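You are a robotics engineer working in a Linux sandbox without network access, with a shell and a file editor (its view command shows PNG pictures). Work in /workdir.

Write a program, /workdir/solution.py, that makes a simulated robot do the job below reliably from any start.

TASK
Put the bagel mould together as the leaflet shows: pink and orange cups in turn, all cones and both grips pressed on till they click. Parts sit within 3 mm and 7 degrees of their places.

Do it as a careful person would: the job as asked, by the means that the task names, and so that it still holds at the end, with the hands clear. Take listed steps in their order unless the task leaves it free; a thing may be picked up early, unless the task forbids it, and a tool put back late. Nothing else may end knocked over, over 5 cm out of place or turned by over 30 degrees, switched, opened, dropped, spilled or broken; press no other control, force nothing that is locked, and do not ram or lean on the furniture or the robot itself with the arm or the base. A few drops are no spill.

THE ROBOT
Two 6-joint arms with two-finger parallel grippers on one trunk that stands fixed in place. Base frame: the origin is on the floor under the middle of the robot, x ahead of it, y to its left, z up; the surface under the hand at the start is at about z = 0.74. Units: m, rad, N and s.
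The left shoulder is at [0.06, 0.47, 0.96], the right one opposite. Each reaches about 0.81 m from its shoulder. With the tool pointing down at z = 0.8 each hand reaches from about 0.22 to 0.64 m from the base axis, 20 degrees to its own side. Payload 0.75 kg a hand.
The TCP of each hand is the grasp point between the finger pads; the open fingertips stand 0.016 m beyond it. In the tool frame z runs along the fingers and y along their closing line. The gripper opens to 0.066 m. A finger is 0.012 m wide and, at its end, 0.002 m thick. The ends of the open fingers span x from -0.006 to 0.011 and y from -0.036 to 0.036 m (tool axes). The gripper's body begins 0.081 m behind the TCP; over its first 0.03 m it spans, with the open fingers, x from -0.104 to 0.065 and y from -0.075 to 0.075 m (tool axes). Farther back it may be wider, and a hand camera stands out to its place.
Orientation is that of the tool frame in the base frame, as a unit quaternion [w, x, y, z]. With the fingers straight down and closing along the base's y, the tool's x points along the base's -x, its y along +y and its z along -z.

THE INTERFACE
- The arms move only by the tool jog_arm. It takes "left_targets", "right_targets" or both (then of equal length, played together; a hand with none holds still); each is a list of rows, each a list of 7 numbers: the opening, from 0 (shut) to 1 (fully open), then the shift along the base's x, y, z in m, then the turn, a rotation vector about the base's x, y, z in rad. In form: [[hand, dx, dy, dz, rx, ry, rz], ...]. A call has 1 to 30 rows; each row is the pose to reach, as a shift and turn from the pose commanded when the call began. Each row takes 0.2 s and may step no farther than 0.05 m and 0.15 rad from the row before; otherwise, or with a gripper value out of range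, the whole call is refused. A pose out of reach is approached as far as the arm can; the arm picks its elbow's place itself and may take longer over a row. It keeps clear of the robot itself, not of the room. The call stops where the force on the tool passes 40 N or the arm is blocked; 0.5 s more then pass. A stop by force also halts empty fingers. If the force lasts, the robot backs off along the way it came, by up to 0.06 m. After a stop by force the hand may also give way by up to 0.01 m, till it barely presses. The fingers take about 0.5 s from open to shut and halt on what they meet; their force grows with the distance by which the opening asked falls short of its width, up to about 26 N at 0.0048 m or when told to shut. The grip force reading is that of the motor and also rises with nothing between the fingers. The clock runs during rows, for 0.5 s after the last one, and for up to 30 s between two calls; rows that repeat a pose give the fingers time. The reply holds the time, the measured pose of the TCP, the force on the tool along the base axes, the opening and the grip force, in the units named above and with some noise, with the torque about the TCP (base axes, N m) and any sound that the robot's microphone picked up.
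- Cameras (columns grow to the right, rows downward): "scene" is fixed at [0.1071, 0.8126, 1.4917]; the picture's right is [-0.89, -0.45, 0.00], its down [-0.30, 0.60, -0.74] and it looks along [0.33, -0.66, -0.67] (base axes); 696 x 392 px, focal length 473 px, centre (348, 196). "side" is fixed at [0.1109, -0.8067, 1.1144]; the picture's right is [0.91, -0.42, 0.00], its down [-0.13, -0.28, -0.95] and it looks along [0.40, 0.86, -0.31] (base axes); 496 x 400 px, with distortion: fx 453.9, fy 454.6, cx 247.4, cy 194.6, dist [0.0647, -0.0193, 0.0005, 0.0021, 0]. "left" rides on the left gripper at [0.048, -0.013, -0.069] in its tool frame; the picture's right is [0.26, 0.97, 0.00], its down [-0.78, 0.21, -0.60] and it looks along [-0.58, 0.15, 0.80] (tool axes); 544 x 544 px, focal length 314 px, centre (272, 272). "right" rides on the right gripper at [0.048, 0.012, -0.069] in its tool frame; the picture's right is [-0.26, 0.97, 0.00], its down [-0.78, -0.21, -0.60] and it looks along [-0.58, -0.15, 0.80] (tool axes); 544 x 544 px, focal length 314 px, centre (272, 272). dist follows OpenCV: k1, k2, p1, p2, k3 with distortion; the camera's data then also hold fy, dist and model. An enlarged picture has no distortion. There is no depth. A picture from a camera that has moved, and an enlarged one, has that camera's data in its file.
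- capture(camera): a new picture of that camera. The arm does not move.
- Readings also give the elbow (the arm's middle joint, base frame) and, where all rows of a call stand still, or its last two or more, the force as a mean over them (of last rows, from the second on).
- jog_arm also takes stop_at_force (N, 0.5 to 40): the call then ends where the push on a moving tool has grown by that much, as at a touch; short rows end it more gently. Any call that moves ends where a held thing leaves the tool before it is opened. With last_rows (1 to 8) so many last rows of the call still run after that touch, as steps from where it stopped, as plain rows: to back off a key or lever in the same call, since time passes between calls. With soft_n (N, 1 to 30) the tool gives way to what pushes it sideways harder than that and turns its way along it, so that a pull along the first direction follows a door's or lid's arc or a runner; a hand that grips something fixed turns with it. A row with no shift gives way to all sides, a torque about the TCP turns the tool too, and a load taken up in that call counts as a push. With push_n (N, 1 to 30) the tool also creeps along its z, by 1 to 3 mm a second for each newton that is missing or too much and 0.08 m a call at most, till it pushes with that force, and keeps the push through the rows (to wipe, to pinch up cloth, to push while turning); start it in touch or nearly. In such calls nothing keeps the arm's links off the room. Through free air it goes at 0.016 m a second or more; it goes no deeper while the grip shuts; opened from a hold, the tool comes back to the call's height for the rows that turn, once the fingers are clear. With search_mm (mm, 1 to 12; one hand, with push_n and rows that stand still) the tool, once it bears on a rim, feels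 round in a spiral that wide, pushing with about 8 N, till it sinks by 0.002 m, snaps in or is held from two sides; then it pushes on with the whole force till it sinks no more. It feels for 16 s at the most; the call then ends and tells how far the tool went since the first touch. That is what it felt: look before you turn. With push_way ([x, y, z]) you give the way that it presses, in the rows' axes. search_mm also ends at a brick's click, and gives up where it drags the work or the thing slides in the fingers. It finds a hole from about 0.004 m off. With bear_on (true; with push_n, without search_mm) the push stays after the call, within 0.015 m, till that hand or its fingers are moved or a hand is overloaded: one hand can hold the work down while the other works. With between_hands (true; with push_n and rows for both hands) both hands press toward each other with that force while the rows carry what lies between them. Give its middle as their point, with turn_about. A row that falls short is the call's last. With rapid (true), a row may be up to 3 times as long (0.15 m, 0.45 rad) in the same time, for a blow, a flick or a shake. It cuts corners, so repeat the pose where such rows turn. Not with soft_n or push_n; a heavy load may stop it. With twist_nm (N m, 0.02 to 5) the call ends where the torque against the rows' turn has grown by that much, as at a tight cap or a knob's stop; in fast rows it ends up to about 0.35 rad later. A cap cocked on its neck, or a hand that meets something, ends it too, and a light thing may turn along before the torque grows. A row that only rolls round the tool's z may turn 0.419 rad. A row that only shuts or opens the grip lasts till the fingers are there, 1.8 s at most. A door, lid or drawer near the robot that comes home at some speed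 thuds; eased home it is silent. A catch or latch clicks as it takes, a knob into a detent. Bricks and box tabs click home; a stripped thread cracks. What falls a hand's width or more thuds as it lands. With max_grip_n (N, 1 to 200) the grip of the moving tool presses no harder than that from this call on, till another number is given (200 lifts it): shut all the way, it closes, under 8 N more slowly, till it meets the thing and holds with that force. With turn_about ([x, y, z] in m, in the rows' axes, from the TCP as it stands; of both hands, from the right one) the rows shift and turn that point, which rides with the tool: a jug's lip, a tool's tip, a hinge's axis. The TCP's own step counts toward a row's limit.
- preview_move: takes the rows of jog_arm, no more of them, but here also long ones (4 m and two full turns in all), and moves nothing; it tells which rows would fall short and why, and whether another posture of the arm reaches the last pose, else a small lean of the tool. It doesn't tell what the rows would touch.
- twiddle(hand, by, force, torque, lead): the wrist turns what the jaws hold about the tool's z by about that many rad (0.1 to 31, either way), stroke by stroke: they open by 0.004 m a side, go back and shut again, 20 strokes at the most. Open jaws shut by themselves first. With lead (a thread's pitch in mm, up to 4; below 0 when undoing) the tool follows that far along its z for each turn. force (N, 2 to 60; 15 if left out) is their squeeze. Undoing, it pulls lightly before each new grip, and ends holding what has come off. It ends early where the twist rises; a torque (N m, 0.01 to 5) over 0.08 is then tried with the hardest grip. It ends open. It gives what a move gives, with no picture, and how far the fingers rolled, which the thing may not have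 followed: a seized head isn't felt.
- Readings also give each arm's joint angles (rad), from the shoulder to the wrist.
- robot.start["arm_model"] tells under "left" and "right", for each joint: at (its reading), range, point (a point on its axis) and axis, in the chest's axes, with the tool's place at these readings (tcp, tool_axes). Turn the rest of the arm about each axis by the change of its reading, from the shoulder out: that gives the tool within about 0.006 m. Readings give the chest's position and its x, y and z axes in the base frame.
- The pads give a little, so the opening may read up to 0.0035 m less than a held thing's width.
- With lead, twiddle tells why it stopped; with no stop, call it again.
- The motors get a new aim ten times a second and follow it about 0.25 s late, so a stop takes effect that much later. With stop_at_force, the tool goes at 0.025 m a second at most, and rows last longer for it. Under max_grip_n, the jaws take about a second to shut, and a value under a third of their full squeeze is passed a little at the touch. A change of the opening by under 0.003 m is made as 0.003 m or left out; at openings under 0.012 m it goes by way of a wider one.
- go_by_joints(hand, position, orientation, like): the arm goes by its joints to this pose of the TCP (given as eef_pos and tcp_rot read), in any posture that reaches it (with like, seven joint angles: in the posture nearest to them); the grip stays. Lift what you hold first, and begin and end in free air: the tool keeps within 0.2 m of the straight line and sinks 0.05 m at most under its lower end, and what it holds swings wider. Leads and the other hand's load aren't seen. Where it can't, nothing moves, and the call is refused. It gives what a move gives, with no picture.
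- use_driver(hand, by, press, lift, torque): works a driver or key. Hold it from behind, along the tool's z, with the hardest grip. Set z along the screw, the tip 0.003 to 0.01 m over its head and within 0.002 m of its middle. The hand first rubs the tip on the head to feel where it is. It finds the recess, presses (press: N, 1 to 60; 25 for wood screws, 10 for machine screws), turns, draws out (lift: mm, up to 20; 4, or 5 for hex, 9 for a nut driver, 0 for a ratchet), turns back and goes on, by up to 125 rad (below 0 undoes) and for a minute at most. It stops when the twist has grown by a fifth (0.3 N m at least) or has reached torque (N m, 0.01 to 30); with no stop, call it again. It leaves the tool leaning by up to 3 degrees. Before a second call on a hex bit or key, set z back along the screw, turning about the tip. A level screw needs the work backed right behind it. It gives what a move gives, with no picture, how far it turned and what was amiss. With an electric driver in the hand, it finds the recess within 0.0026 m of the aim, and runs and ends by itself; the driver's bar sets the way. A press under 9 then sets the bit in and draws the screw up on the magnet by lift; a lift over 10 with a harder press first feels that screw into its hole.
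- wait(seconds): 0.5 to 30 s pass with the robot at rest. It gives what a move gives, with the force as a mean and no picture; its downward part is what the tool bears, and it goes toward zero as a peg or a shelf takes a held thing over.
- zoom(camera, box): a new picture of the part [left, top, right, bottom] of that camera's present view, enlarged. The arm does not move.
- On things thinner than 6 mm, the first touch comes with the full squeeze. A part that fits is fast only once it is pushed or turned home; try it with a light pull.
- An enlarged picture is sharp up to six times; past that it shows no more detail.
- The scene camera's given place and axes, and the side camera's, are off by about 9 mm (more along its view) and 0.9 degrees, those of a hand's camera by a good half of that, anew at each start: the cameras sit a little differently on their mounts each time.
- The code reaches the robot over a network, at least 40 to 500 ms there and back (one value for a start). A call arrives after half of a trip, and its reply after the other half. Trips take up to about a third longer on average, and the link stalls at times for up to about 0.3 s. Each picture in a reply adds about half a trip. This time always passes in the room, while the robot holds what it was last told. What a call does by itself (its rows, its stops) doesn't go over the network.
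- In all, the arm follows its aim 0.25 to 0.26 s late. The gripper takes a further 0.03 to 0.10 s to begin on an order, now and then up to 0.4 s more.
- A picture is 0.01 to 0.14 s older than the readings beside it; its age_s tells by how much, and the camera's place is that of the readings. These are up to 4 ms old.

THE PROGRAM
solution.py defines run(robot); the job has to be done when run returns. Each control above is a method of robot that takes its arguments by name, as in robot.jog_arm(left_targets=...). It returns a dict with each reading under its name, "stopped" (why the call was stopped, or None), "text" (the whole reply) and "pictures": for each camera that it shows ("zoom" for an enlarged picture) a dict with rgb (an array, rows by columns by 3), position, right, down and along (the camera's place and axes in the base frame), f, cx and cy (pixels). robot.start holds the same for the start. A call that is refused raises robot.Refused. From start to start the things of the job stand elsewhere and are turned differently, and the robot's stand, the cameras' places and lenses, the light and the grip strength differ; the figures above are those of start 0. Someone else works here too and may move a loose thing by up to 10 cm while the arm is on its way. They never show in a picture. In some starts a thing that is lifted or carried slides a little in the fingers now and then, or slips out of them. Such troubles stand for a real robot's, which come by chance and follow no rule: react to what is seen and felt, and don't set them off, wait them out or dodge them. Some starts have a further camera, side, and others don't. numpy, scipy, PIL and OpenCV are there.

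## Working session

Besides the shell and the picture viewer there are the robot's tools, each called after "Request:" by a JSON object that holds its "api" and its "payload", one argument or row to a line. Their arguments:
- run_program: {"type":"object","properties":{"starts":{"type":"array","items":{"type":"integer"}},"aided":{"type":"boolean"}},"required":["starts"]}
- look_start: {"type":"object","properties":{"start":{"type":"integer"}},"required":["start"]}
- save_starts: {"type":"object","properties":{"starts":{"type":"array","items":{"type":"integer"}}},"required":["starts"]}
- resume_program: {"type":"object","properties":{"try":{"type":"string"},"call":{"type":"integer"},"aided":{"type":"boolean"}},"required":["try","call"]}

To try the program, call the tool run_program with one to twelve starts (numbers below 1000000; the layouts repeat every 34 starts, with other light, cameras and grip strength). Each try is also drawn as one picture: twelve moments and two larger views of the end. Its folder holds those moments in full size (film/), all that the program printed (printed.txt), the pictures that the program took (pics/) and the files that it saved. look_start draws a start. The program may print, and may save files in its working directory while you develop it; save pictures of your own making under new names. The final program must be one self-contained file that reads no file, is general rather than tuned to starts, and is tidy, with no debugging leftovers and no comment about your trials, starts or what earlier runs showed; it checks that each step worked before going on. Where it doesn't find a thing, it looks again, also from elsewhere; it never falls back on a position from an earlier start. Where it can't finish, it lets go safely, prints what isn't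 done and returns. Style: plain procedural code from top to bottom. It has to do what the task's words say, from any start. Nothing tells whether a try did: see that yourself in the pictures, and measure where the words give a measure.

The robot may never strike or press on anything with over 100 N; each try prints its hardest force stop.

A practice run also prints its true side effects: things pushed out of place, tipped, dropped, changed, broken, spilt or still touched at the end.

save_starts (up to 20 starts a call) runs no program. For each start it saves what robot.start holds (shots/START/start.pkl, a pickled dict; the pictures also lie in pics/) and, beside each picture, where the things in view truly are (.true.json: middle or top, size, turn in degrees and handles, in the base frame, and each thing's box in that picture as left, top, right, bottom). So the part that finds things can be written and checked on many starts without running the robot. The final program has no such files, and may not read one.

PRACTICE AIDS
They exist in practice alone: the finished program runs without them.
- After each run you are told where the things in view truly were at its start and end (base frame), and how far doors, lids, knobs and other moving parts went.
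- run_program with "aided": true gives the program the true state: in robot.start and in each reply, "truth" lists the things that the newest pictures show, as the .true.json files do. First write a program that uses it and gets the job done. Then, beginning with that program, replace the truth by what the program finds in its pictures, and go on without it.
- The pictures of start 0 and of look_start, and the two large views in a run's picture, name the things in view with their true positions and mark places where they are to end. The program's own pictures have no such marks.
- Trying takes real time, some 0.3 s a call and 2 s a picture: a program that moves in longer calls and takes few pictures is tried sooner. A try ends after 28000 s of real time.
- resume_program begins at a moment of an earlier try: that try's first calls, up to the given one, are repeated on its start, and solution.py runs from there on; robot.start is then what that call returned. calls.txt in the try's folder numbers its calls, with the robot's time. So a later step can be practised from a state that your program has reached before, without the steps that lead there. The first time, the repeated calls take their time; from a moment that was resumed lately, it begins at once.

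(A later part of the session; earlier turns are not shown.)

View /workdir/v/a.jpg

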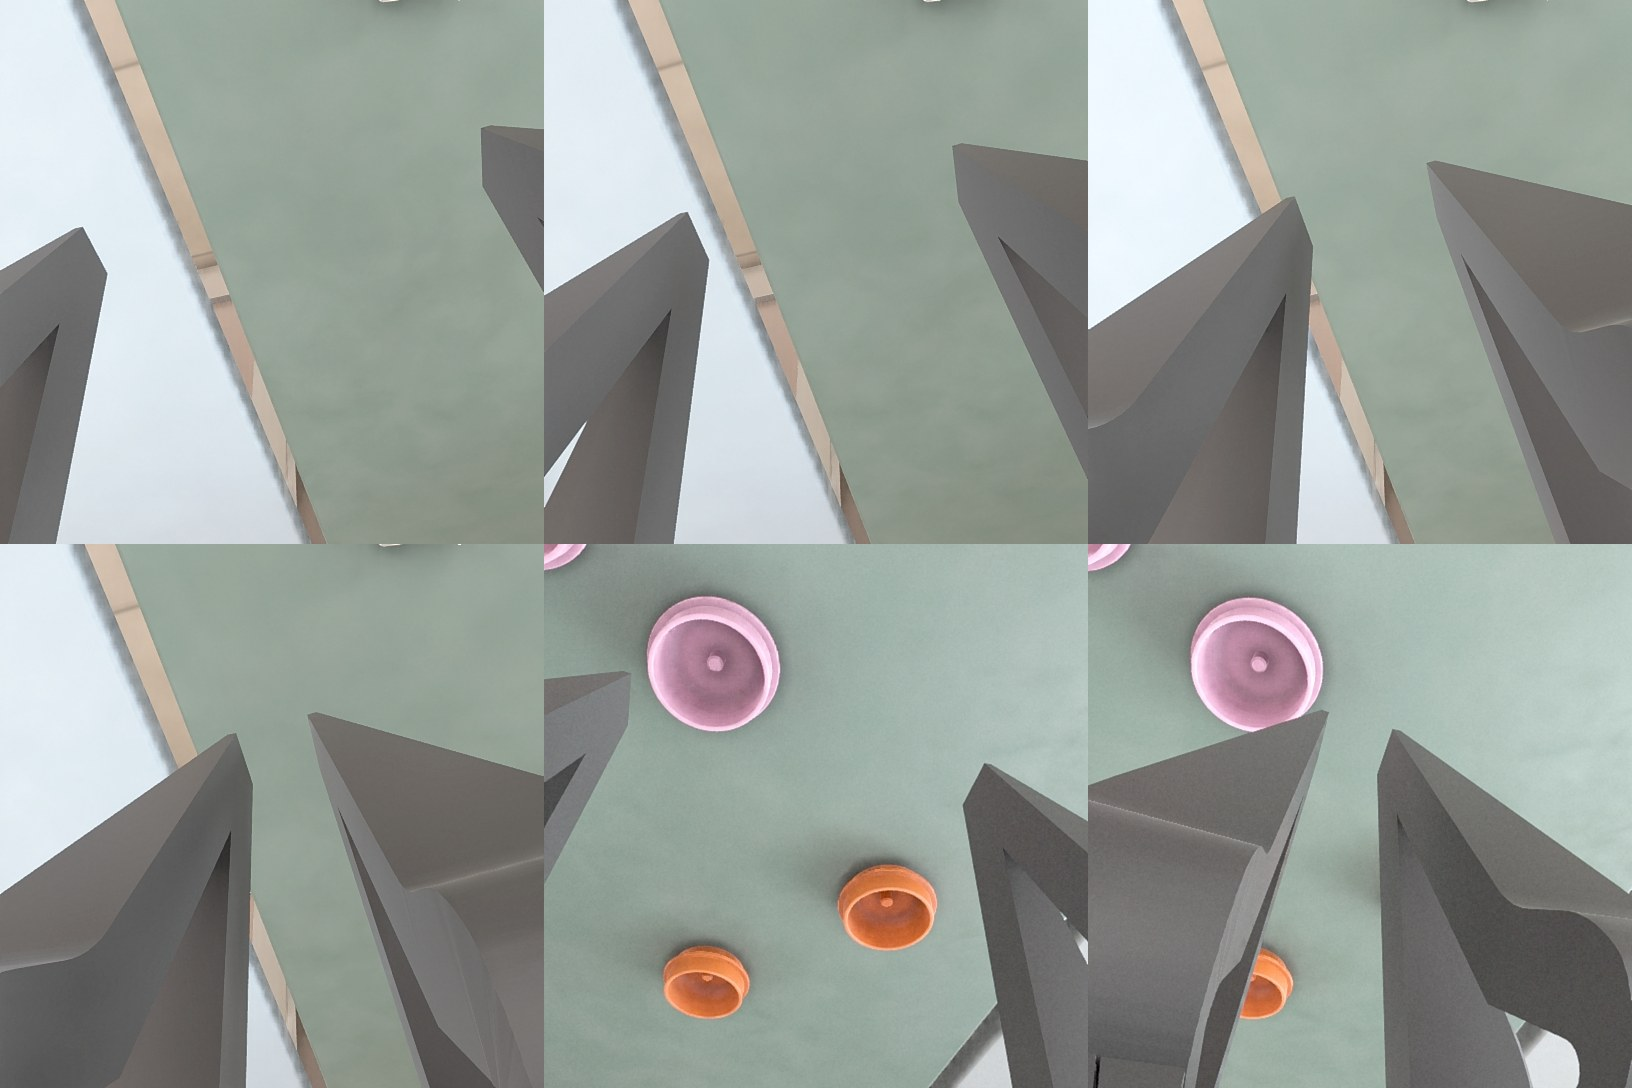

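```bash
cd /workdir; ls; ls dev; cat dev/p1_arm.py
```

```text
dev
pics
runs
shots
solution.py
start0
v
an1.py
an2.py
base.py
build.sh
cal.pkl
devtools.py
e1.py
e2.py
e3.py
efit.py
ffit.py
guard.py
kin.py
mock.py
mont.py
p1_arm.py
util.py
"""Puts the bagel mould together: pink cups, orange cups, cones, grips."""
import cv2
import numpy as np
from scipy import ndimage
from scipy.optimize import least_squares
from scipy.spatial.transform import Rotation

TABLE = 0.74
UP = np.array([0.0, 0.0, 1.0])
SIDE = {"left": -1.0, "right": 1.0}
OTHER = {"left": "right", "right": "left"}

# The arm: link lengths, the joint ranges that are used, and each joint's dead band.
UPPER_ARM, ELBOW_OFFSET, FOREARM, HAND = 0.30594, 0.1974, 0.300, 0.1998
JOINT_LOW = np.array([-1.2, -1.0, 0.50, -2.6, 0.22, -2.96])
JOINT_HIGH = np.array([1.9, 1.15, 2.75, 2.6, 2.0, 2.96])
DEAD_BAND = np.array([0.004, 0.016, 0.008, 0.010, 0.005, 0.004])
FULL_GAP = 0.066

link = {}
arms = {}
world = {}


# ---------------------------------------------------------------- geometry

def unit(v):
    return v / np.linalg.norm(v)


def wrap(angle):
    return (angle + np.pi) % (2 * np.pi) - np.pi


def turn(vector):
    return cv2.Rodrigues(np.array(vector, float))[0]


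def turn_of(matrix):
    return Rotation.from_matrix(matrix).as_rotvec()


def about_z(angle):
    c, s = np.cos(angle), np.sin(angle)
    return np.array([[c, -s, 0.0], [s, c, 0.0], [0.0, 0.0, 1.0]])


def about_y(angle):
    c, s = np.cos(angle), np.sin(angle)
    return np.array([[c, 0.0, s], [0.0, 1.0, 0.0], [-s, 0.0, c]])


def squared_up(matrix):
    u, _, v = np.linalg.svd(matrix)
    return u @ v


def tool_axes(heading, lean):
    """Closing line level, camera side toward heading; with lean > 0 the fingers point that way too."""
    return about_z(heading + np.pi) @ about_y(np.pi + lean)


# ---------------------------------------------------------------- kinematics

def shoulder(hand):
    return np.array([0.06, -0.47 * SIDE[hand], 0.96])


def links(hand, q):
    """Elbow, wrist and tool axes at these joint angles."""
    s = SIDE[hand]
    waist = about_z(s * q[0])
    fore = waist @ about_y(q[1] + q[2])
    elbow = shoulder(hand) + UPPER_ARM * (waist @ about_y(q[1] + ELBOW_OFFSET))[:, 2]
    return elbow, elbow + FOREARM * fore[:, 2], fore @ about_z(s * q[3]) @ about_y(q[4]) @ about_z(s * q[5])


def forward(hand, q):
    _, wrist, axes = links(hand, q)
    return wrist + HAND * axes[:, 2], axes


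def inverse(hand, place, axes):
    """Joint angles with the elbow up and the wrist bent down, or None out of reach."""
    s = SIDE[hand]
    wrist = place - HAND * axes[:, 2] - shoulder(hand)
    reach = np.linalg.norm(wrist)
    if not 0.1 < reach < UPPER_ARM + FOREARM:
        return None
    bearing = np.arctan2(wrist[1], wrist[0])
    bend = np.arccos((reach ** 2 - UPPER_ARM ** 2 - FOREARM ** 2) / (2 * UPPER_ARM * FOREARM))
    lift = np.arccos(wrist[2] / reach) - np.arctan2(FOREARM * np.sin(bend), UPPER_ARM + FOREARM * np.cos(bend))
    rest = (about_z(bearing) @ about_y(lift + bend)).T @ axes
    return np.array([s * bearing, lift - ELBOW_OFFSET, bend + ELBOW_OFFSET, s * np.arctan2(rest[1, 2], rest[0, 2]),
                     np.arccos(np.clip(rest[2, 2], -1, 1)), s * np.arctan2(rest[2, 1], -rest[2, 0])])


def jacobian(hand, q):
    place, axes = forward(hand, q)
    moved = [forward(hand, q + 1e-5 * e) for e in np.eye(6)]
    return np.array([np.r_[p - place, turn_of(a @ axes.T)] for p, a in moved]).T / 1e-5


def tool_pose(hand, q=None):
    """Where the fingers truly are, by the calibration."""
    arm = arms[hand]
    place, axes = forward(hand, (arm["q"] if q is None else q) + arm["offsets"])
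    return place + axes @ arm["tool_shift"], axes


def joints_for(hand, place, axes):
    """The readings at which the fingers truly have this pose, or None outside the joint ranges."""
    arm = arms[hand]
    q = inverse(hand, place - axes @ arm["tool_shift"], axes)
    if q is None:
        return None
    q = q - arm["offsets"]
    return q if np.all(q > JOINT_LOW) and np.all(q < JOINT_HIGH) else None


# ---------------------------------------------------------------- moving

def take_readings(reply):
    link["reply"] = reply
    for hand, arm in arms.items():
        q = np.delete(np.array(reply[hand + "_joint angles"], float), 2)
        w, x, y, z = reply[hand + "_tcp_rot"]
        arm["q"] = refined_joints(hand, q, np.array(reply[hand + "_eef_pos"]), Rotation.from_quat([x, y, z, w]).as_matrix())
        arm["gap"] = reply[hand + "_finger_gap"]


def refined_joints(hand, q, place, axes):
    """The joint readings are coarse; the pose reading sharpens them."""
    at, at_axes = forward(hand, q)
    weight = np.array([5, 5, 5, 1, 1, 1.0])
    rows = np.vstack([jacobian(hand, q) * weight[:, None], 0.15 * np.eye(6)])
    miss = np.r_[np.r_[place - at, turn_of(axes @ at_axes.T)] * weight, np.zeros(6)]
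    return q + np.linalg.lstsq(rows, miss, rcond=None)[0]


def jog(hand, rows, **options):
    reply = link["robot"].jog_arm(**{hand + "_targets": [[float(v) for v in row] for row in rows]}, **options)
    take_readings(reply)
    return reply


def row_lengths(hand, a, b):
    (p, m), (q, n) = forward(hand, a), forward(hand, b)
    return max(np.linalg.norm(p - q) / 0.04, np.linalg.norm(turn_of(m @ n.T)) / 0.125)


def drive(hand, waypoints, pace=1.0, **options):
    """Follows straight lines in joint space, leading each joint by its dead band. False if it was stopped."""
    arm = arms[hand]
    start, lead = arm["q"], arm["lead"]
    aims = [start + lead]
    for goal in waypoints:
        lead = np.where(abs(goal - start) > 4e-4, np.sign(goal - start) * arm["band"], lead)
        fine = np.linspace(aims[-1], goal + lead, 9)
        count = int(8 * max(row_lengths(hand, a, b) for a, b in zip(fine, fine[1:])) / pace) + 1
        aims += list(np.linspace(aims[-1], goal + lead, count + 1)[1:])
        start = goal
    if row_lengths(hand, aims[-2], aims[-1]) > 0.35:
        aims.insert(-1, 0.25 * aims[-2] + 0.75 * aims[-1])
    for first in range(0, len(aims) - 1, 30):
        place, axes = forward(hand, aims[first])
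        poses = [forward(hand, q) for q in aims[first + 1:first + 31]]
        if jog(hand, [[arm["opening"], *(p - place), *turn_of(a @ axes.T)] for p, a in poses], **options)["stopped"]:
            arm["lead"] = np.zeros(6)
            return False
    arm["lead"] = lead
    return True


def set_gap(hand, gap, **options):
    arms[hand]["opening"] = min(1.0, gap / FULL_GAP)
    return jog(hand, [[arms[hand]["opening"], 0, 0, 0, 0, 0, 0]], **options)
```

```bash
cd /workdir/dev; for f in ffit.py efit.py an1.py mock.py build.sh guard.py devtools.py util.py mont.py e3.py; do echo "=== $f"; cat $f; done
```

```text
=== ffit.py
from util import *
from scipy.optimize import least_squares
from scipy import ndimage as ndi
MOUNT_T={'left':np.array([0.0477,-0.013,-0.070]),'right':np.array([0.0477,0.013,-0.070])}
def _m(s):
    M=np.array([[-.256*s,-.7757,-.5769],[.9667,-.2051*s,-.1532*s],[0,-.5969,.8023]]); u,_,v=np.linalg.svd(M); return u@v
MOUNT_R={'left':_m(-1),'right':_m(1)}
def proj(pic,P): return np.stack([pic['cx']+pic['f']*P[...,0]/P[...,2],pic['cy']+pic['f']*P[...,1]/P[...,2]],-1)-0.5
G0=dict(px=.083,py=.083,r=.029,L=.135,W=.092,T=.16)
def outline(g):
    P=[];N=[]
    a=np.linspace(0,2*np.pi,40,endpoint=False); c=np.stack([np.cos(a),np.sin(a),0*a],1)
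    for i in (-1,0,1):
        for j in (-.5,.5):
            P.append(c*g['r']+[i*g['px'],j*g['py'],0]); N.append(-c)
    for s in (1,-1):
        x=np.linspace(-.125,.125,50); P.append(np.stack([x,0*x+s*g['W'],0*x],1)); N.append(np.tile([0,s,0],(50,1)))
        y=np.r_[np.linspace(.047,.083,8),-np.linspace(.047,.083,8)]; P.append(np.stack([0*y+s*g['L'],y,0*y],1)); N.append(np.tile([s,0,0],(16,1)))
        y=np.linspace(-.025,.025,12); P.append(np.stack([0*y+s*g['T'],y,0*y],1)); N.append(np.tile([s,0,0],(12,1)))
    return np.vstack(P),np.vstack(N).astype(float)
def finger_mask(pic,h,gap=0.066):
    m=np.zeros(pic['rgb'].shape[:2],np.uint8)
    for s in (1,-1):
        y=gap/2
        P=np.array([[.006,y,.016],[-.006,y,.016],[.006,y+.002,.016],[-.006,y+.002,.016],[.028,y+.004,-.036],[.028,y+.024,-.036],[-.035,y+.004,-.04],[-.035,y+.024,-.04],[-.02,y+.004,-.08],[-.02,y+.024,-.08]])*[1,s,1]
        uv=proj(pic,(P-MOUNT_T[h])@MOUNT_R[h])
        cv2.fillConvexPoly(m,cv2.convexHull(uv.astype(np.int32)),1)
    return cv2.dilate(m,np.ones((31,31)))>0
def find_edges(F,uv,n,reach):
    s=np.arange(-reach,reach+.01,.5)
    q=uv[:,None]+n[:,None]*s[None,:,None]
    v=ndi.map_coordinates(F,[q[...,1],q[...,0]],order=1,mode='nearest')
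    d=-ndi.gaussian_filter1d(v,1.5,axis=1,order=1,mode='nearest')
    k=np.clip(d.argmax(1),1,len(s)-2); i=np.arange(len(uv))
    a,b,c=d[i,k-1],d[i,k],d[i,k+1]
    off=s[k]+.5*np.clip((a-c)/(2*(a-2*b+c)-1e-9),-1,1)
    return uv+n*off[:,None],b
def fit(pic,h,R,t,g,reaches=(25,15,8,5,3,3)):
    F=pic['rgb'].astype(np.float32); F=cv2.GaussianBlur(np.sqrt(F[...,0]+F[...,2]+10),(0,0),.7)
    M=finger_mask(pic,h); P,N=outline(g); H,W=M.shape
    for reach in reaches:
        C=P@R.T+t; uv=proj(pic,C); T=np.cross(N,UP)
        tn=proj(pic,C+1e-4*T@R.T)-uv; n=np.stack([tn[:,1],-tn[:,0]],1); n/=np.linalg.norm(n,axis=1)[:,None]
        n*=np.sign(np.sum(n*(proj(pic,C+1e-4*N@R.T)-uv),1))[:,None]
        ok=(C[:,2]>.02)&(uv[:,0]>3)&(uv[:,0]<W-4)&(uv[:,1]>3)&(uv[:,1]<H-4)
        ok[ok]&=~M[uv[ok,1].astype(int),uv[ok,0].astype(int)]
        e,st=find_edges(F,uv[ok],n[ok],reach); good=st>.15
        idx=np.where(ok)[0][good]; e=e[good]; nn=n[idx]
        def res(x): return np.sum((proj(pic,P[idx]@(rot(x[:3])@R).T+t+x[3:])-e)*nn,1)
        s=least_squares(res,np.zeros(6),loss='cauchy',f_scale=max(.4,reach/6),x_scale=[1,1,1,.1,.1,.1])
        R=rot(s.x[:3])@R; t=t+s.x[3:]
    return R,t,idx,e,nn,s.fun,ok.sum()
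def coarse(pic,h,R,t,g):
    F=pic['rgb'].astype(np.float32); F=np.clip((F[...,0]+F[...,2]-200)/60,-1,1); F[finger_mask(pic,h)]=0
    gr=np.stack(np.meshgrid(np.arange(-.23,.23,.002),np.arange(-.16,.16,.002)),-1); best=None
    x,y=gr[20:-20,20:-20,0],gr[20:-20,20:-20,1]
    T=((abs(x)<g['L'])&(abs(y)<g['W']))|((abs(x)<g['T'])&(abs(y)<.035))
    for i in (-1,0,1):
        for j in (-.5,.5): T&=np.hypot(x-i*g['px'],y-j*g['py'])>g['r']
    T=(T*2.-1).astype(np.float32); T[(abs(y)>.11)]=0
    for a in np.radians(np.arange(-10,11,2)):
        C=np.dstack([gr,0*gr[...,0]])@(R@rz(a)).T+t; C[...,2]=np.maximum(C[...,2],1e-3); uv=proj(pic,C).astype(np.float32)
        im=cv2.remap(F,uv[...,0],uv[...,1],cv2.INTER_LINEAR)
        _,v,_,loc=cv2.minMaxLoc(cv2.matchTemplate(im,T,cv2.TM_CCORR))
        if best is None or v>best[0]: best=(v,R@rz(a),t+R@rz(a)@[(loc[0]-20)*.002,(loc[1]-20)*.002,0])
    return best[1:]
if __name__=='__main__':
    from mont import mont
    g=dict(G0); D=[]
    for st in (6,12,24):
        tr=things(st)[0]; Rw=rz(np.radians(tr['yaw'])); tw=np.array([*tr['centre'][:2],.758])
        for f in sorted(glob.glob(f'runs/005_start{st}/pics/*_right.png')):
            pic=load(f); Rc=cam_R(pic); R=Rc.T@Rw; t=Rc.T@(tw-pic['position'])
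            D.append(dict(st=st,f=f,pic=pic,Rw=Rw,tw=tw,pose=coarse(pic,'right',R,t,g)))
    for it in range(3):
        for d in D:
            R,t,d['idx'],d['e'],d['n'],d['res'],d['nok']=fit(d['pic'],'right',*d['pose'],g,(25,15,8,5,3,3) if it==0 else (5,3,3)); d['pose']=(R,t)
        U=[d for d in D if (abs(d['res'])<1).sum()>.7*d['nok'] and d['nok']>100]
        keys=['px','py','r','L','T']
        def res(x):
            gg=dict(g); gg.update(zip(keys,x[:5])); P,_=outline(gg)
            return np.concatenate([np.sum((proj(d['pic'],P[d['idx']]@(rot(x[5+6*i:8+6*i])@d['pose'][0]).T+d['pose'][1]+x[8+6*i:11+6*i])-d['e'])*d['n'],1) for i,d in enumerate(U[:14])])
        s=least_squares(res,np.r_[[g[k] for k in keys],np.zeros(6*len(U[:14]))],loss='cauchy',f_scale=.5,x_scale='jac',max_nfev=10)
        g.update(zip(keys,s.x[:5])); print(len(U),len(D),g)
    ims=[]
    for d in D:
        R,t=d['pose']; Rc=d['Rw']@R.T; pc=d['tw']-Rc@t
        Rt=Rc@MOUNT_R['right'].T; pt=pc-Rt@MOUNT_T['right']
        Rn=cam_R(d['pic'])@MOUNT_R['right'].T; pn=d['pic']['position']-Rn@MOUNT_T['right']
        d.update(true=(pt,Rt),read=(pn,Rn),q=([q for q in ik('right',pn,Rn) if q[4]>0]+[np.zeros(6)])[0],good=(abs(d['res'])<1).sum()/d['nok'])
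        print(d['st'],d['q'].round(2),d['nok'],round(d['good'],2),'dp',((pt-pn)*1000).round(1),'dR',np.degrees(rotvec(Rt@Rn.T)).round(1),'tool',np.degrees(rotvec(Rn.T@Rt)).round(1))
        im=d['pic']['rgb'][:,:,::-1].copy()
        for u in proj(d['pic'],outline(g)[0]@R.T+t): cv2.circle(im,tuple(np.round(u).astype(int)),1,(0,0,255),-1)
        im[finger_mask(d['pic'],'right')]//=2
        ims.append(im); del d['pic']
    mont(ims[:8],'v/a.jpg',4,450)
    pickle.dump(D,open('dev/cal.pkl','wb'))
=== efit.py
from ffit import *
D=pickle.load(open('dev/cal.pkl','rb'))
def chain(h,q):
    s=SIDE[h]; A=rz(s*q[0]); B=A@ry(q[1]+q[2]); C=B@rz(s*q[3]); R=C@ry(q[4])@rz(s*q[5])
    S=shoulder(h); E=S+UPPER*(A@ry(q[1]+UPPER_LEAN))[:,2]; W=E+FORE*B[:,2]
    return [S,S,E,W,W,W],[s*UP,A[:,1],A[:,1],s*B[:,2],C[:,1],s*R[:,2]],R
def torques(h,q):
    P,A,R=chain(h,q); S,_,E,W=P[:4]
    ms=[(.8,S+.7*(E-S),1),(.32,E+.35*(W-E),2),(.41,E+.85*(W-E),3),(.115,W+.045*R[:,2],4),(.6,W+R@[-.025,0,.11],5)]
    return np.array([sum(np.cross(c-P[j],[0,0,-9.81*m])@A[j] for m,c,k in ms if k>=j) for j in range(6)])
for mode in ('off','off+sag','off+sag+tool'):
  for st in (6,12,24):
    U=[d for d in D if d['st']==st and d['good']>.6 and d['q'].any()]
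    def res(x,raw=False):
        out=[]
        for d in U:
            q=d['q']+x[:6]+(x[12:18]*torques('right',d['q']) if 'sag' in mode else 0)
            p,R=fk('right',q); p=p+R@x[6:9]; R=R@rot(x[9:12]); p=p+x[18:21]*('tool' in mode)
            out.append(np.r_[(p-d['true'][0])*1000,np.degrees(rotvec(R@d['true'][1].T))])
        out=np.array(out)
        if raw: return out
        return np.r_[(out*[1,1,1,3,3,3]).ravel(),x[:6]/.05,x[6:9]/.005,x[9:12]/.01,x[12:18]/.02,x[18:21]/.005]
    s=least_squares(res,np.zeros(21)); x=s.x
    print(mode,st,'rms',res(x,True).std(0).round(2),'off',np.degrees(x[:6]).round(1),'t',(x[6:9]*1000).round(1),'r',np.degrees(x[9:12]).round(1),'sag',np.degrees(x[12:18]).round(2),(x[18:]*1000).round(1))
    if mode=='off+sag':
        for d,r in zip(U,res(x,True)): print('    ',d['q'].round(2),r.round(1))
=== an1.py
import sys,pickle; sys.path.insert(0,'/workdir/dev')
from p1_arm import *
import kin
np.set_printoptions(linewidth=220,suppress=True)
def chain(h,q):
    s=SIDE[h]; A=about_z(s*q[0]); B=A@about_y(q[1]+q[2]); C=B@about_z(s*q[3]); E,W,R=links(h,q); S=shoulder(h)
    return [S,S,E,W,W,W],[s*UP,A[:,1],A[:,1],s*B[:,2],C[:,1],s*R[:,2]],R
def torques(h,q):
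    P,A,R=chain(h,q); S,_,E,W=P[:4]
    ms=[(.8,S+.7*(E-S),1),(.32,E+.35*(W-E),2),(.41,E+.85*(W-E),3),(.115,W+.045*R[:,2],4),(.6,W+R@[-.025,0,.11],5)]
    return np.array([sum(np.cross(c-P[j],[0,0,-9.81*m])@A[j] for m,c,k in ms if k>=j) for j in range(6)])
def series(run,st,h):
    L=pickle.load(open(f'/workdir/runs/{run}_start{st}/log.pkl','rb')); s=pickle.load(open(f'/workdir/shots/{st%34}/start.pkl','rb'))
    q=np.delete(s[h+'_joint angles'],2); p,R=forward(h,q); out=[]
    for name,kw,r in L:
        if name=='jog_arm' and h+'_targets' in kw:
            row=np.array(kw[h+'_targets'][-1]); p=p+row[1:4]; R=turn(row[4:])@R
            q=np.delete(np.array(r[h+'_joint angles']),2); w,x,y,z=r[h+'_tcp_rot']
            q=refined_joints(h,q,np.array(r[h+'_eef_pos']),Rotation.from_quat([x,y,z,w]).as_matrix())
            tau=jacobian(h,q).T@np.r_[r[h+'_force'],r[h+'_wrist_torque']]
            out.append((len(kw[h+'_targets']),q,inverse(h,p,R),tau,torques(h,q),r['time_s']))
    return out
if __name__=='__main__':
    o=series('006',6,'left')
    for a,b in zip(o[4:],o[5:]):
        print(f'{b[0]:2d}','dcmd',((b[2]-a[2])*1000).round().astype(int),'dq',((b[1]-a[1])*1000).round().astype(int),'lag',((b[2]-b[1])*1000).round().astype(int),'tau',b[3].round(2),'g',b[4][1:].round(2))
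=== mock.py
# a stand-in robot: checks row limits and that a program ends; pictures are the start's
import sys,pickle,os,numpy as np,importlib.util
sys.path.insert(0,'/workdir/dev')
import kin
from util import things
from scipy.spatial.transform import Rotation
class Robot:
    class Refused(Exception): pass
    def __init__(s,i):
        s.start=pickle.load(open(f'/workdir/shots/{i}/start.pkl','rb')); s.start['truth']=things(i); s.r=dict(s.start)
        s.P={h:kin.fk(h,np.delete(s.start[h+'_joint angles'],2)) for h in kin.SIDE}; s.n=0
    def reply(s): s.n+=1; return dict(s.r,pictures={})
    def jog_arm(s,left_targets=None,right_targets=None,**k):
        for h,rows in (('left',left_targets),('right',right_targets)):
            if rows is None: continue
            a=np.vstack([np.zeros(7),rows]); assert 1<=len(rows)<=30
            for u,v in zip(a,a[1:]):
                assert np.linalg.norm(u[1:4]-v[1:4])<=.05 and np.linalg.norm(kin.rotvec(kin.rot(u[4:])@kin.rot(v[4:]).T))<=.15,(u,v)
            p,R=s.P[h]; p=p+a[-1,1:4]; R=kin.rot(a[-1,4:])@R; s.P[h]=(p,R)
            q=[q for q in kin.ik(h,p,R) if q[4]>0][0]
            s.r[h+'_joint angles']=list(np.insert(q,2,0)); s.r[h+'_eef_pos']=list(p); s.r[h+'_tcp_rot']=list(np.roll(Rotation.from_matrix(R).as_quat(),1)); s.r[h+'_finger_gap']=a[-1,0]*.066
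        return s.reply()
    def wait(s,**k): return s.reply()
    def capture(s,camera): s.n+=1; return dict(stopped=None,text='',pictures={camera:s.start['pictures'][camera]})
    def zoom(s,camera,box): s.n+=1; return dict(stopped=None,text='',pictures={'zoom':s.start['pictures'][camera]})
if __name__=='__main__':
    os.makedirs('/tmp/mock',exist_ok=True); os.chdir('/tmp/mock')
    spec=importlib.util.spec_from_file_location('sol','/workdir/solution.py'); m=importlib.util.module_from_spec(spec); spec.loader.exec_module(m)
    for i in sys.argv[1:]:
        r=Robot(int(i)); m.run(r); print('mock calls',r.n)
=== build.sh
#!/bin/bash
# build.sh LIMIT files...
cd /workdir/dev; L=$1; shift
cat "$@" > ../solution.py; { echo "LIMIT_S=$L"; cat guard.py devtools.py; } >> ../solution.py
=== guard.py
import faulthandler as _fh, sys as _sys
_fh.dump_traceback_later(LIMIT_S, exit=True, file=open('hang.txt', 'w'))
=== devtools.py
import pickle as _pk, time as _tm
LOG = []
class _Spy:
    def __init__(self, robot):
        self._r = robot; self.start = robot.start; self.Refused = robot.Refused; self.n = 0
    def __getattr__(self, name):
        f = getattr(self._r, name)
        def g(**kw):
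            t = _tm.time(); r = f(**kw); self.n += 1
            e = {k: v for k, v in r.items() if k != 'pictures'}
            e['pictures'] = {c: {k: v for k, v in p.items() if k != 'rgb'} for c, p in r['pictures'].items()}
            e['real'] = _tm.time() - t
            LOG.append((name, kw, e))
            return r
        return g
_run = run
def run(robot):
    t = _tm.time(); spy = _Spy(robot)
    try:
        _run(spy)
    finally:
        _pk.dump(LOG, open('log.pkl', 'wb'))
        print('real', round(_tm.time() - t), 'in calls', round(sum(e[2]['real'] for e in LOG)), 'calls', len(LOG), 'cpu', round(_tm.process_time()))
=== util.py
import sys,json,pickle,glob,os
sys.path.insert(0,'/workdir/dev')
from kin import *
def load(f):
    f=f[:-4] if f.endswith('.png') else f
    j=json.load(open(f+'.json'))
    p={k:(np.array(v) if isinstance(v,list) else v) for k,v in j.items()}
    p['rgb']=cv2.imread(f+'.png')[:,:,::-1].copy()
    return p
def project(pic, P):
    d = np.asarray(P) - pic['position']
    z = d @ pic['along']
    return np.stack([pic['cx'] + pic['f'] * (d @ pic['right']) / z, pic['cy'] + pic['f'] * (d @ pic['down']) / z], -1)
def things(i):
    T=[]
    for f in glob.glob(f'/workdir/shots/{i%34}/pics/*.true.json'):
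        for t in json.load(open(f))['things']:
            if not any(u['name']==t['name'] and u['centre']==t['centre'] for u in T): T.append(t)
    return T
def cam_R(pic):
    M=np.array([pic['right'],pic['down'],pic['along']]).T
    u,_,v=np.linalg.svd(M); return u@v
=== mont.py
import sys,cv2,numpy as np,os
def mont(fs,out,cols=3,size=544,label=True):
    ims=[]
    for f in fs:
        im=cv2.imread(f) if isinstance(f,str) else f
        s=size/max(im.shape[:2]); im=cv2.resize(im,None,fx=s,fy=s,interpolation=cv2.INTER_AREA if s<1 else cv2.INTER_LINEAR)
        im=im[:size,:size]
        im=cv2.copyMakeBorder(im,0,size-im.shape[0],0,size-im.shape[1],0)
        if label and isinstance(f,str): cv2.putText(im,os.path.basename(f)[:-4],(4,14),0,.5,(0,255,255),1)
        ims.append(im)
    while len(ims)%cols: ims.append(np.zeros_like(ims[0]))
    cv2.imwrite(out,np.vstack([np.hstack(ims[i:i+cols]) for i in range(0,len(ims),cols)]),[cv2.IMWRITE_JPEG_QUALITY,88])
if __name__=='__main__':
    mont(sys.argv[3:],'/workdir/v/a.jpg',int(sys.argv[1]),int(sys.argv[2]))
=== e3.py
def low(hand,q):
    p,R=tool_pose(hand,q)
    return p+np.array([[0,.036,.016],[0,-.036,.016],[.066,0,-.075],[-.11,.02,-.095],[-.11,-.02,-.095]])@R.T
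def run(robot):
    link['robot']=robot
    for h in SIDE: arms[h]=dict(offsets=np.zeros(6),tool_shift=np.zeros(3),lead=np.zeros(6),band=DEAD_BAND.copy(),opening=1.0)
    take_readings(robot.start)
    T=robot.start['truth']; T=T['things'] if isinstance(T,dict) else T
    c=np.array([t for t in T if t['name']=='mould frame'][0]['centre'])
    rng=np.random.default_rng(2)
    def miss(h,q):
        return ((tool_pose(h)[0]-tool_pose(h,q)[0])*1000).round(1)
    for h in SIDE:
        s=SIDE[h]
        drive(h,[joints_for(h,np.array([.42,-.45*s,.95]),tool_axes(np.pi,0))])
        for g in (.066,.044,.022,.012):
            set_gap(h,g); robot.zoom(camera=h,box=[120,110,424,414])
        set_gap(h,.066)
    for h in SIDE:
        s=SIDE[h]; n=0
        for _ in range(20000):
            p=c+[rng.uniform(-.2,.03),-s*rng.uniform(-.05,.2),rng.uniform(.06,.16)]
            R=tool_axes(rng.uniform(-np.pi,np.pi),rng.uniform(-.5,.65))
            q=joints_for(h,p,R)
            if q is None: continue
            cam=p+R@[.048,.012*s,-.069]; al=R@[-.58,-.15*s,.8]; dn=R@[-.78,-.21*s,-.6]
            d=unit(c-cam)
            if d@al<np.cos(.5) or d@dn>0.1: continue
            pts=np.vstack([low(h,arms[h]['q']+(q-arms[h]['q'])*t) for t in np.linspace(.1,1,15)])
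            if pts[:,2].min()<0.81 or pts[:,0].max()>c[0]+0.12: continue
            drive(h,[q]); out=[miss(h,q)]
            for k in range(2):
                drive(h,[q]); out.append(miss(h,q))
            robot.capture(camera=h)
            print(h,q.round(2),*out)
            n+=1
            if n==10: break
        drive(h,[joints_for(h,np.array([.42,-.45*s,.95]),tool_axes(np.pi,0))])
```

```bash
cd /workdir; cat dev/kin.py; cat dev/an2.py; ls runs runs/006_start6 runs/003_start0/pics start0/pics; cat shots/0/pics/000_scene.true.json | head -c 2500
```

```text
import numpy as np
import cv2
from scipy.spatial.transform import Rotation

SIDE = {"left": -1.0, "right": 1.0}
UPPER, UPPER_LEAN, FORE, HAND = 0.30594, 0.1974, 0.300, 0.1998
LOW = np.array([-3.06, -1.815, 0.19, -3.06, -1.832, -3.06])
HIGH = np.array([3.06, 1.221, 3.106, 3.06, 2.199, 3.06])
UP = np.array([0.0, 0.0, 1.0])

def rot(v):
    return cv2.Rodrigues(np.asarray(v, float))[0]
def rotvec(R):
    return Rotation.from_matrix(R).as_rotvec()
def rz(a):
    c, s = np.cos(a), np.sin(a)
    return np.array([[c, -s, 0], [s, c, 0], [0, 0, 1.0]])
def ry(a):
    c, s = np.cos(a), np.sin(a)
    return np.array([[c, 0, s], [0, 1.0, 0], [-s, 0, c]])
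def wrap(a):
    return (a + np.pi) % (2 * np.pi) - np.pi
def shoulder(hand):
    return np.array([0.06, -0.47 * SIDE[hand], 0.96])
def fk(hand, q):
    s = SIDE[hand]
    A = rz(s * q[0])
    B = A @ ry(q[1] + q[2])
    R = B @ rz(s * q[3]) @ ry(q[4]) @ rz(s * q[5])
    p = shoulder(hand) + UPPER * (A @ ry(q[1] + UPPER_LEAN))[:, 2] + FORE * B[:, 2] + HAND * R[:, 2]
    return p, R
def ik(hand, p, R):
    s = SIDE[hand]
    w = p - HAND * R[:, 2] - shoulder(hand)
    d = np.linalg.norm(w)
    if d >= UPPER + FORE or d < 0.1:
        return []
    az = np.arctan2(w[1], w[0])
    bend = np.arccos((d * d - UPPER ** 2 - FORE ** 2) / (2 * UPPER * FORE))
    q1 = np.arccos(w[2] / d) - np.arctan2(FORE * np.sin(bend), UPPER + FORE * np.cos(bend)) - UPPER_LEAN
    q2 = bend + UPPER_LEAN
    W = (rz(az) @ ry(q1 + q2)).T @ R
    q4 = np.arccos(np.clip(W[2, 2], -1, 1))
    q3, q5 = np.arctan2(W[1, 2], W[0, 2]), np.arctan2(W[2, 1], -W[2, 0])
    both = [np.array([s * az, q1, q2, s * q3, q4, s * q5]),
            np.array([s * az, q1, q2, s * wrap(q3 + np.pi), -q4, s * wrap(q5 + np.pi)])]
    return [q for q in both if np.all(q > LOW) and np.all(q < HIGH)]
def tool_axes(heading, lean):
    """heading: where the camera side (tool x) points; lean>0: fingers point toward heading (camera on top)."""
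    return rz(heading + np.pi) @ ry(np.pi + lean)
from an1 import *
def raw(run,st,h):
    L=pickle.load(open(f'/workdir/runs/{run}_start{st}/log.pkl','rb')); s=pickle.load(open(f'/workdir/shots/{st%34}/start.pkl','rb'))
    q=np.delete(s[h+'_joint angles'],2); p,R=forward(h,q); out=[]
    for name,kw,r in L:
        if name=='jog_arm' and h+'_targets' in kw:
            row=np.array(kw[h+'_targets'][-1]); p=p+row[1:4]; R=turn(row[4:])@R; q0=q
            q=np.delete(np.array(r[h+'_joint angles']),2); w,x,y,z=r[h+'_tcp_rot']
            q=refined_joints(h,q,np.array(r[h+'_eef_pos']),Rotation.from_quat([x,y,z,w]).as_matrix())
            a,A=forward(h,q); J=jacobian(h,q)
            out.append(dict(n=len(kw[h+'_targets']),q=q,dq=q-q0,p=p,R=R,a=a,A=A,J=J,g=torques(h,q),F=np.r_[r[h+'_force'],r[h+'_wrist_torque']],txt=[k for k in r if 'reach' in k]))
    return out
if __name__=='__main__':
  for st in (6,12,0,27):
    for h in SIDE:
        o=raw('006',st,h); o=o[:1]+o[6:]
        def lag(x,d):
            return np.linalg.solve(d['J'],np.r_[d['p']+x[:3]-d['a'],turn_of(d['R']@turn(x[3:6])@d['A'].T)])
        def res(x):
            return np.concatenate([((lag(x,d)-x[6:12]*d['g']-x[12:18]*np.sign(d['dq']))*(abs(d['dq'])>.004))*1000/np.array([1,2,3,2,3,2]) for d in o]+[x[6:12]*10])
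        s=least_squares(res,np.zeros(18),loss='cauchy',f_scale=2); x=s.x
        print(st,h,'p0',(x[:3]*1000).round(1),'r0',(x[3:6]*1000).round(),'sag',(x[6:12]*1000).round(1),'band',(x[12:]*1000).round(1),'rms',(s.fun[:-6].reshape(-1,6).std(0)*[1,2,3,2,3,2]).round(1))
        if st==6 and h=='left':
            for d in o: print('  ',d['n'],'q',d['q'].round(2),'dq',(d['dq']*1000).round().astype(int),'lag',((lag(x,d)-x[6:12]*d['g'])*1000).round().astype(int),'dp',((d['p']+x[:3]-d['a'])*1000).round(1),d['txt'])
runs:
003_start0
004_start0
005_start12
005_start24
005_start6
006_start0
006_start12
006_start27
006_start6

runs/003_start0/pics:
000_left.json
000_left.png
000_right.json
000_right.png
000_scene.json
000_scene.png
000_side.json
000_side.png
001_zoom.json
001_zoom.png
002_zoom.json
002_zoom.png
003_zoom.json
003_zoom.png
004_zoom.json
004_zoom.png
005_zoom.json
005_zoom.png
006_zoom.json
006_zoom.png
008_right.json
008_right.png

runs/006_start6:
calls.txt
film
film.png
hang.txt
log.pkl
pics
printed.txt
solution.py

start0/pics:
000_left.json
000_left.png
000_right.json
000_right.png
000_scene.json
000_scene.png
000_side.json
000_side.png
{"time_s": 0.0, "things": [{"name": "mould frame", "centre": [0.58, 0.071, 0.753], "size": [0.32, 0.184, 0.026], "yaw": -98.0, "tilt": 0, "foot_top_z": [0.74, 0.766], "box": [237, 136, 364, 227]}, {"name": "pink ring cup", "centre": [0.322, 0.358, 0.754], "size": [0.063, 0.063, 0.029], "yaw": -102.0, "tilt": 0, "foot_top_z": [0.74, 0.769], "box": [327, 289, 363, 322]}, {"name": "orange ring cup", "centre": [0.727, 0.446, 0.754], "size": [0.063, 0.063, 0.029], "yaw": 180.0, "tilt": 0, "foot_top_z": [0.74, 0.769], "box": [126, 247, 160, 276]}, {"name": "pink ring cup", "centre": [0.482, 0.409, 0.754], "size": [0.063, 0.063, 0.029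], "yaw": 108.0, "tilt": 0, "foot_top_z": [0.74, 0.769], "box": [239, 278, 274, 310]}, {"name": "orange ring cup", "centre": [0.611, 0.548, 0.754], "size": [0.063, 0.063, 0.029], "yaw": -124.0, "tilt": 0, "foot_top_z": [0.74, 0.769], "box": [131, 307, 170, 342]}, {"name": "pink ring cup", "centre": [0.43, 0.316, 0.754], "size": [0.063, 0.063, 0.029], "yaw": 93.0, "tilt": 0, "foot_top_z": [0.74, 0.769], "box": [289, 254, 322, 284]}, {"name": "orange ring cup", "centre": [0.389, 0.161, 0.754], "size": [0.063, 0.063, 0.029], "yaw": -56.0, "tilt": 0, "foot_top_z": [0.74, 0.769], "box": [343, 212, 373, 238]}, {"name": "centre cone", "centre": [0.594, -0.199, 0.748], "size": [0.021, 0.022, 0.035], "yaw": 176.0, "tilt": 96, "foot_top_z": [0.736, 0.761], "box": [340, 115, 354, 125]}, {"name": "centre cone", "centre": [0.437, -0.007, 0.748], "size": [0.021, 0.022, 0.035], "yaw": -77.0, "tilt": 96, "foot_top_z": [0.736, 0.761], "box": [365, 171, 374, 184]}, {"name": "centre cone", "centre": [0.418, -0.389, 0.748], "size": [0.021, 0.022, 0.035], "yaw": -95.0, "tilt": 96, "foot_top_z": [0.736, 0.761], "box": [424, 102, 431, 110]}, {"name": "centre cone", "centre": [0.564, -0.294, 0.748], "size": [0.021, 0.022, 0.035], "yaw": 112.0, "tilt": 96, "foot_top_z": [0.736, 0.761], "box": [368, 101, 375, 112]}, {"name": "centre cone", "centre": [0.533, -0.139, 0.748], "size": [0.021, 0.022, 0.035], "yaw": -27.0, "tilt": 96, "foot_top_z": [0.736, 0.761], "box": [353, 133, 365, 144]}, {"name": "centre cone", "centre": [0.592, -0.13, 0.748], "size": [0.021, 0.022, 0.035], "yaw": -12.0, "tilt": 96, "foot_top_z": [0.736, 0.761], "box": [331, 130, 344, 139]}, {"name": "end grip", "centre": [0.36, 0.008, 0.748], "size": [0.02, 0.06, 0.016], "yaw": -5.0, "tilt": 0, "foot_top_z": [0.74, 0.756], "box":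 [388, 180, 406, 201]}, {"name": "end grip", "centre": [0.703, 
```

View /workdir/start0/pics/000_scene.png

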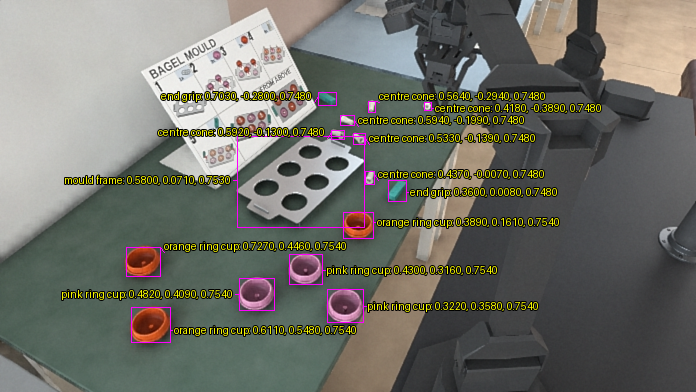

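```bash
cd /workdir; python3 dev/mont.py 3 544 runs/003_start0/pics/00[1-6]_zoom.png
```

```text
(no output)
```

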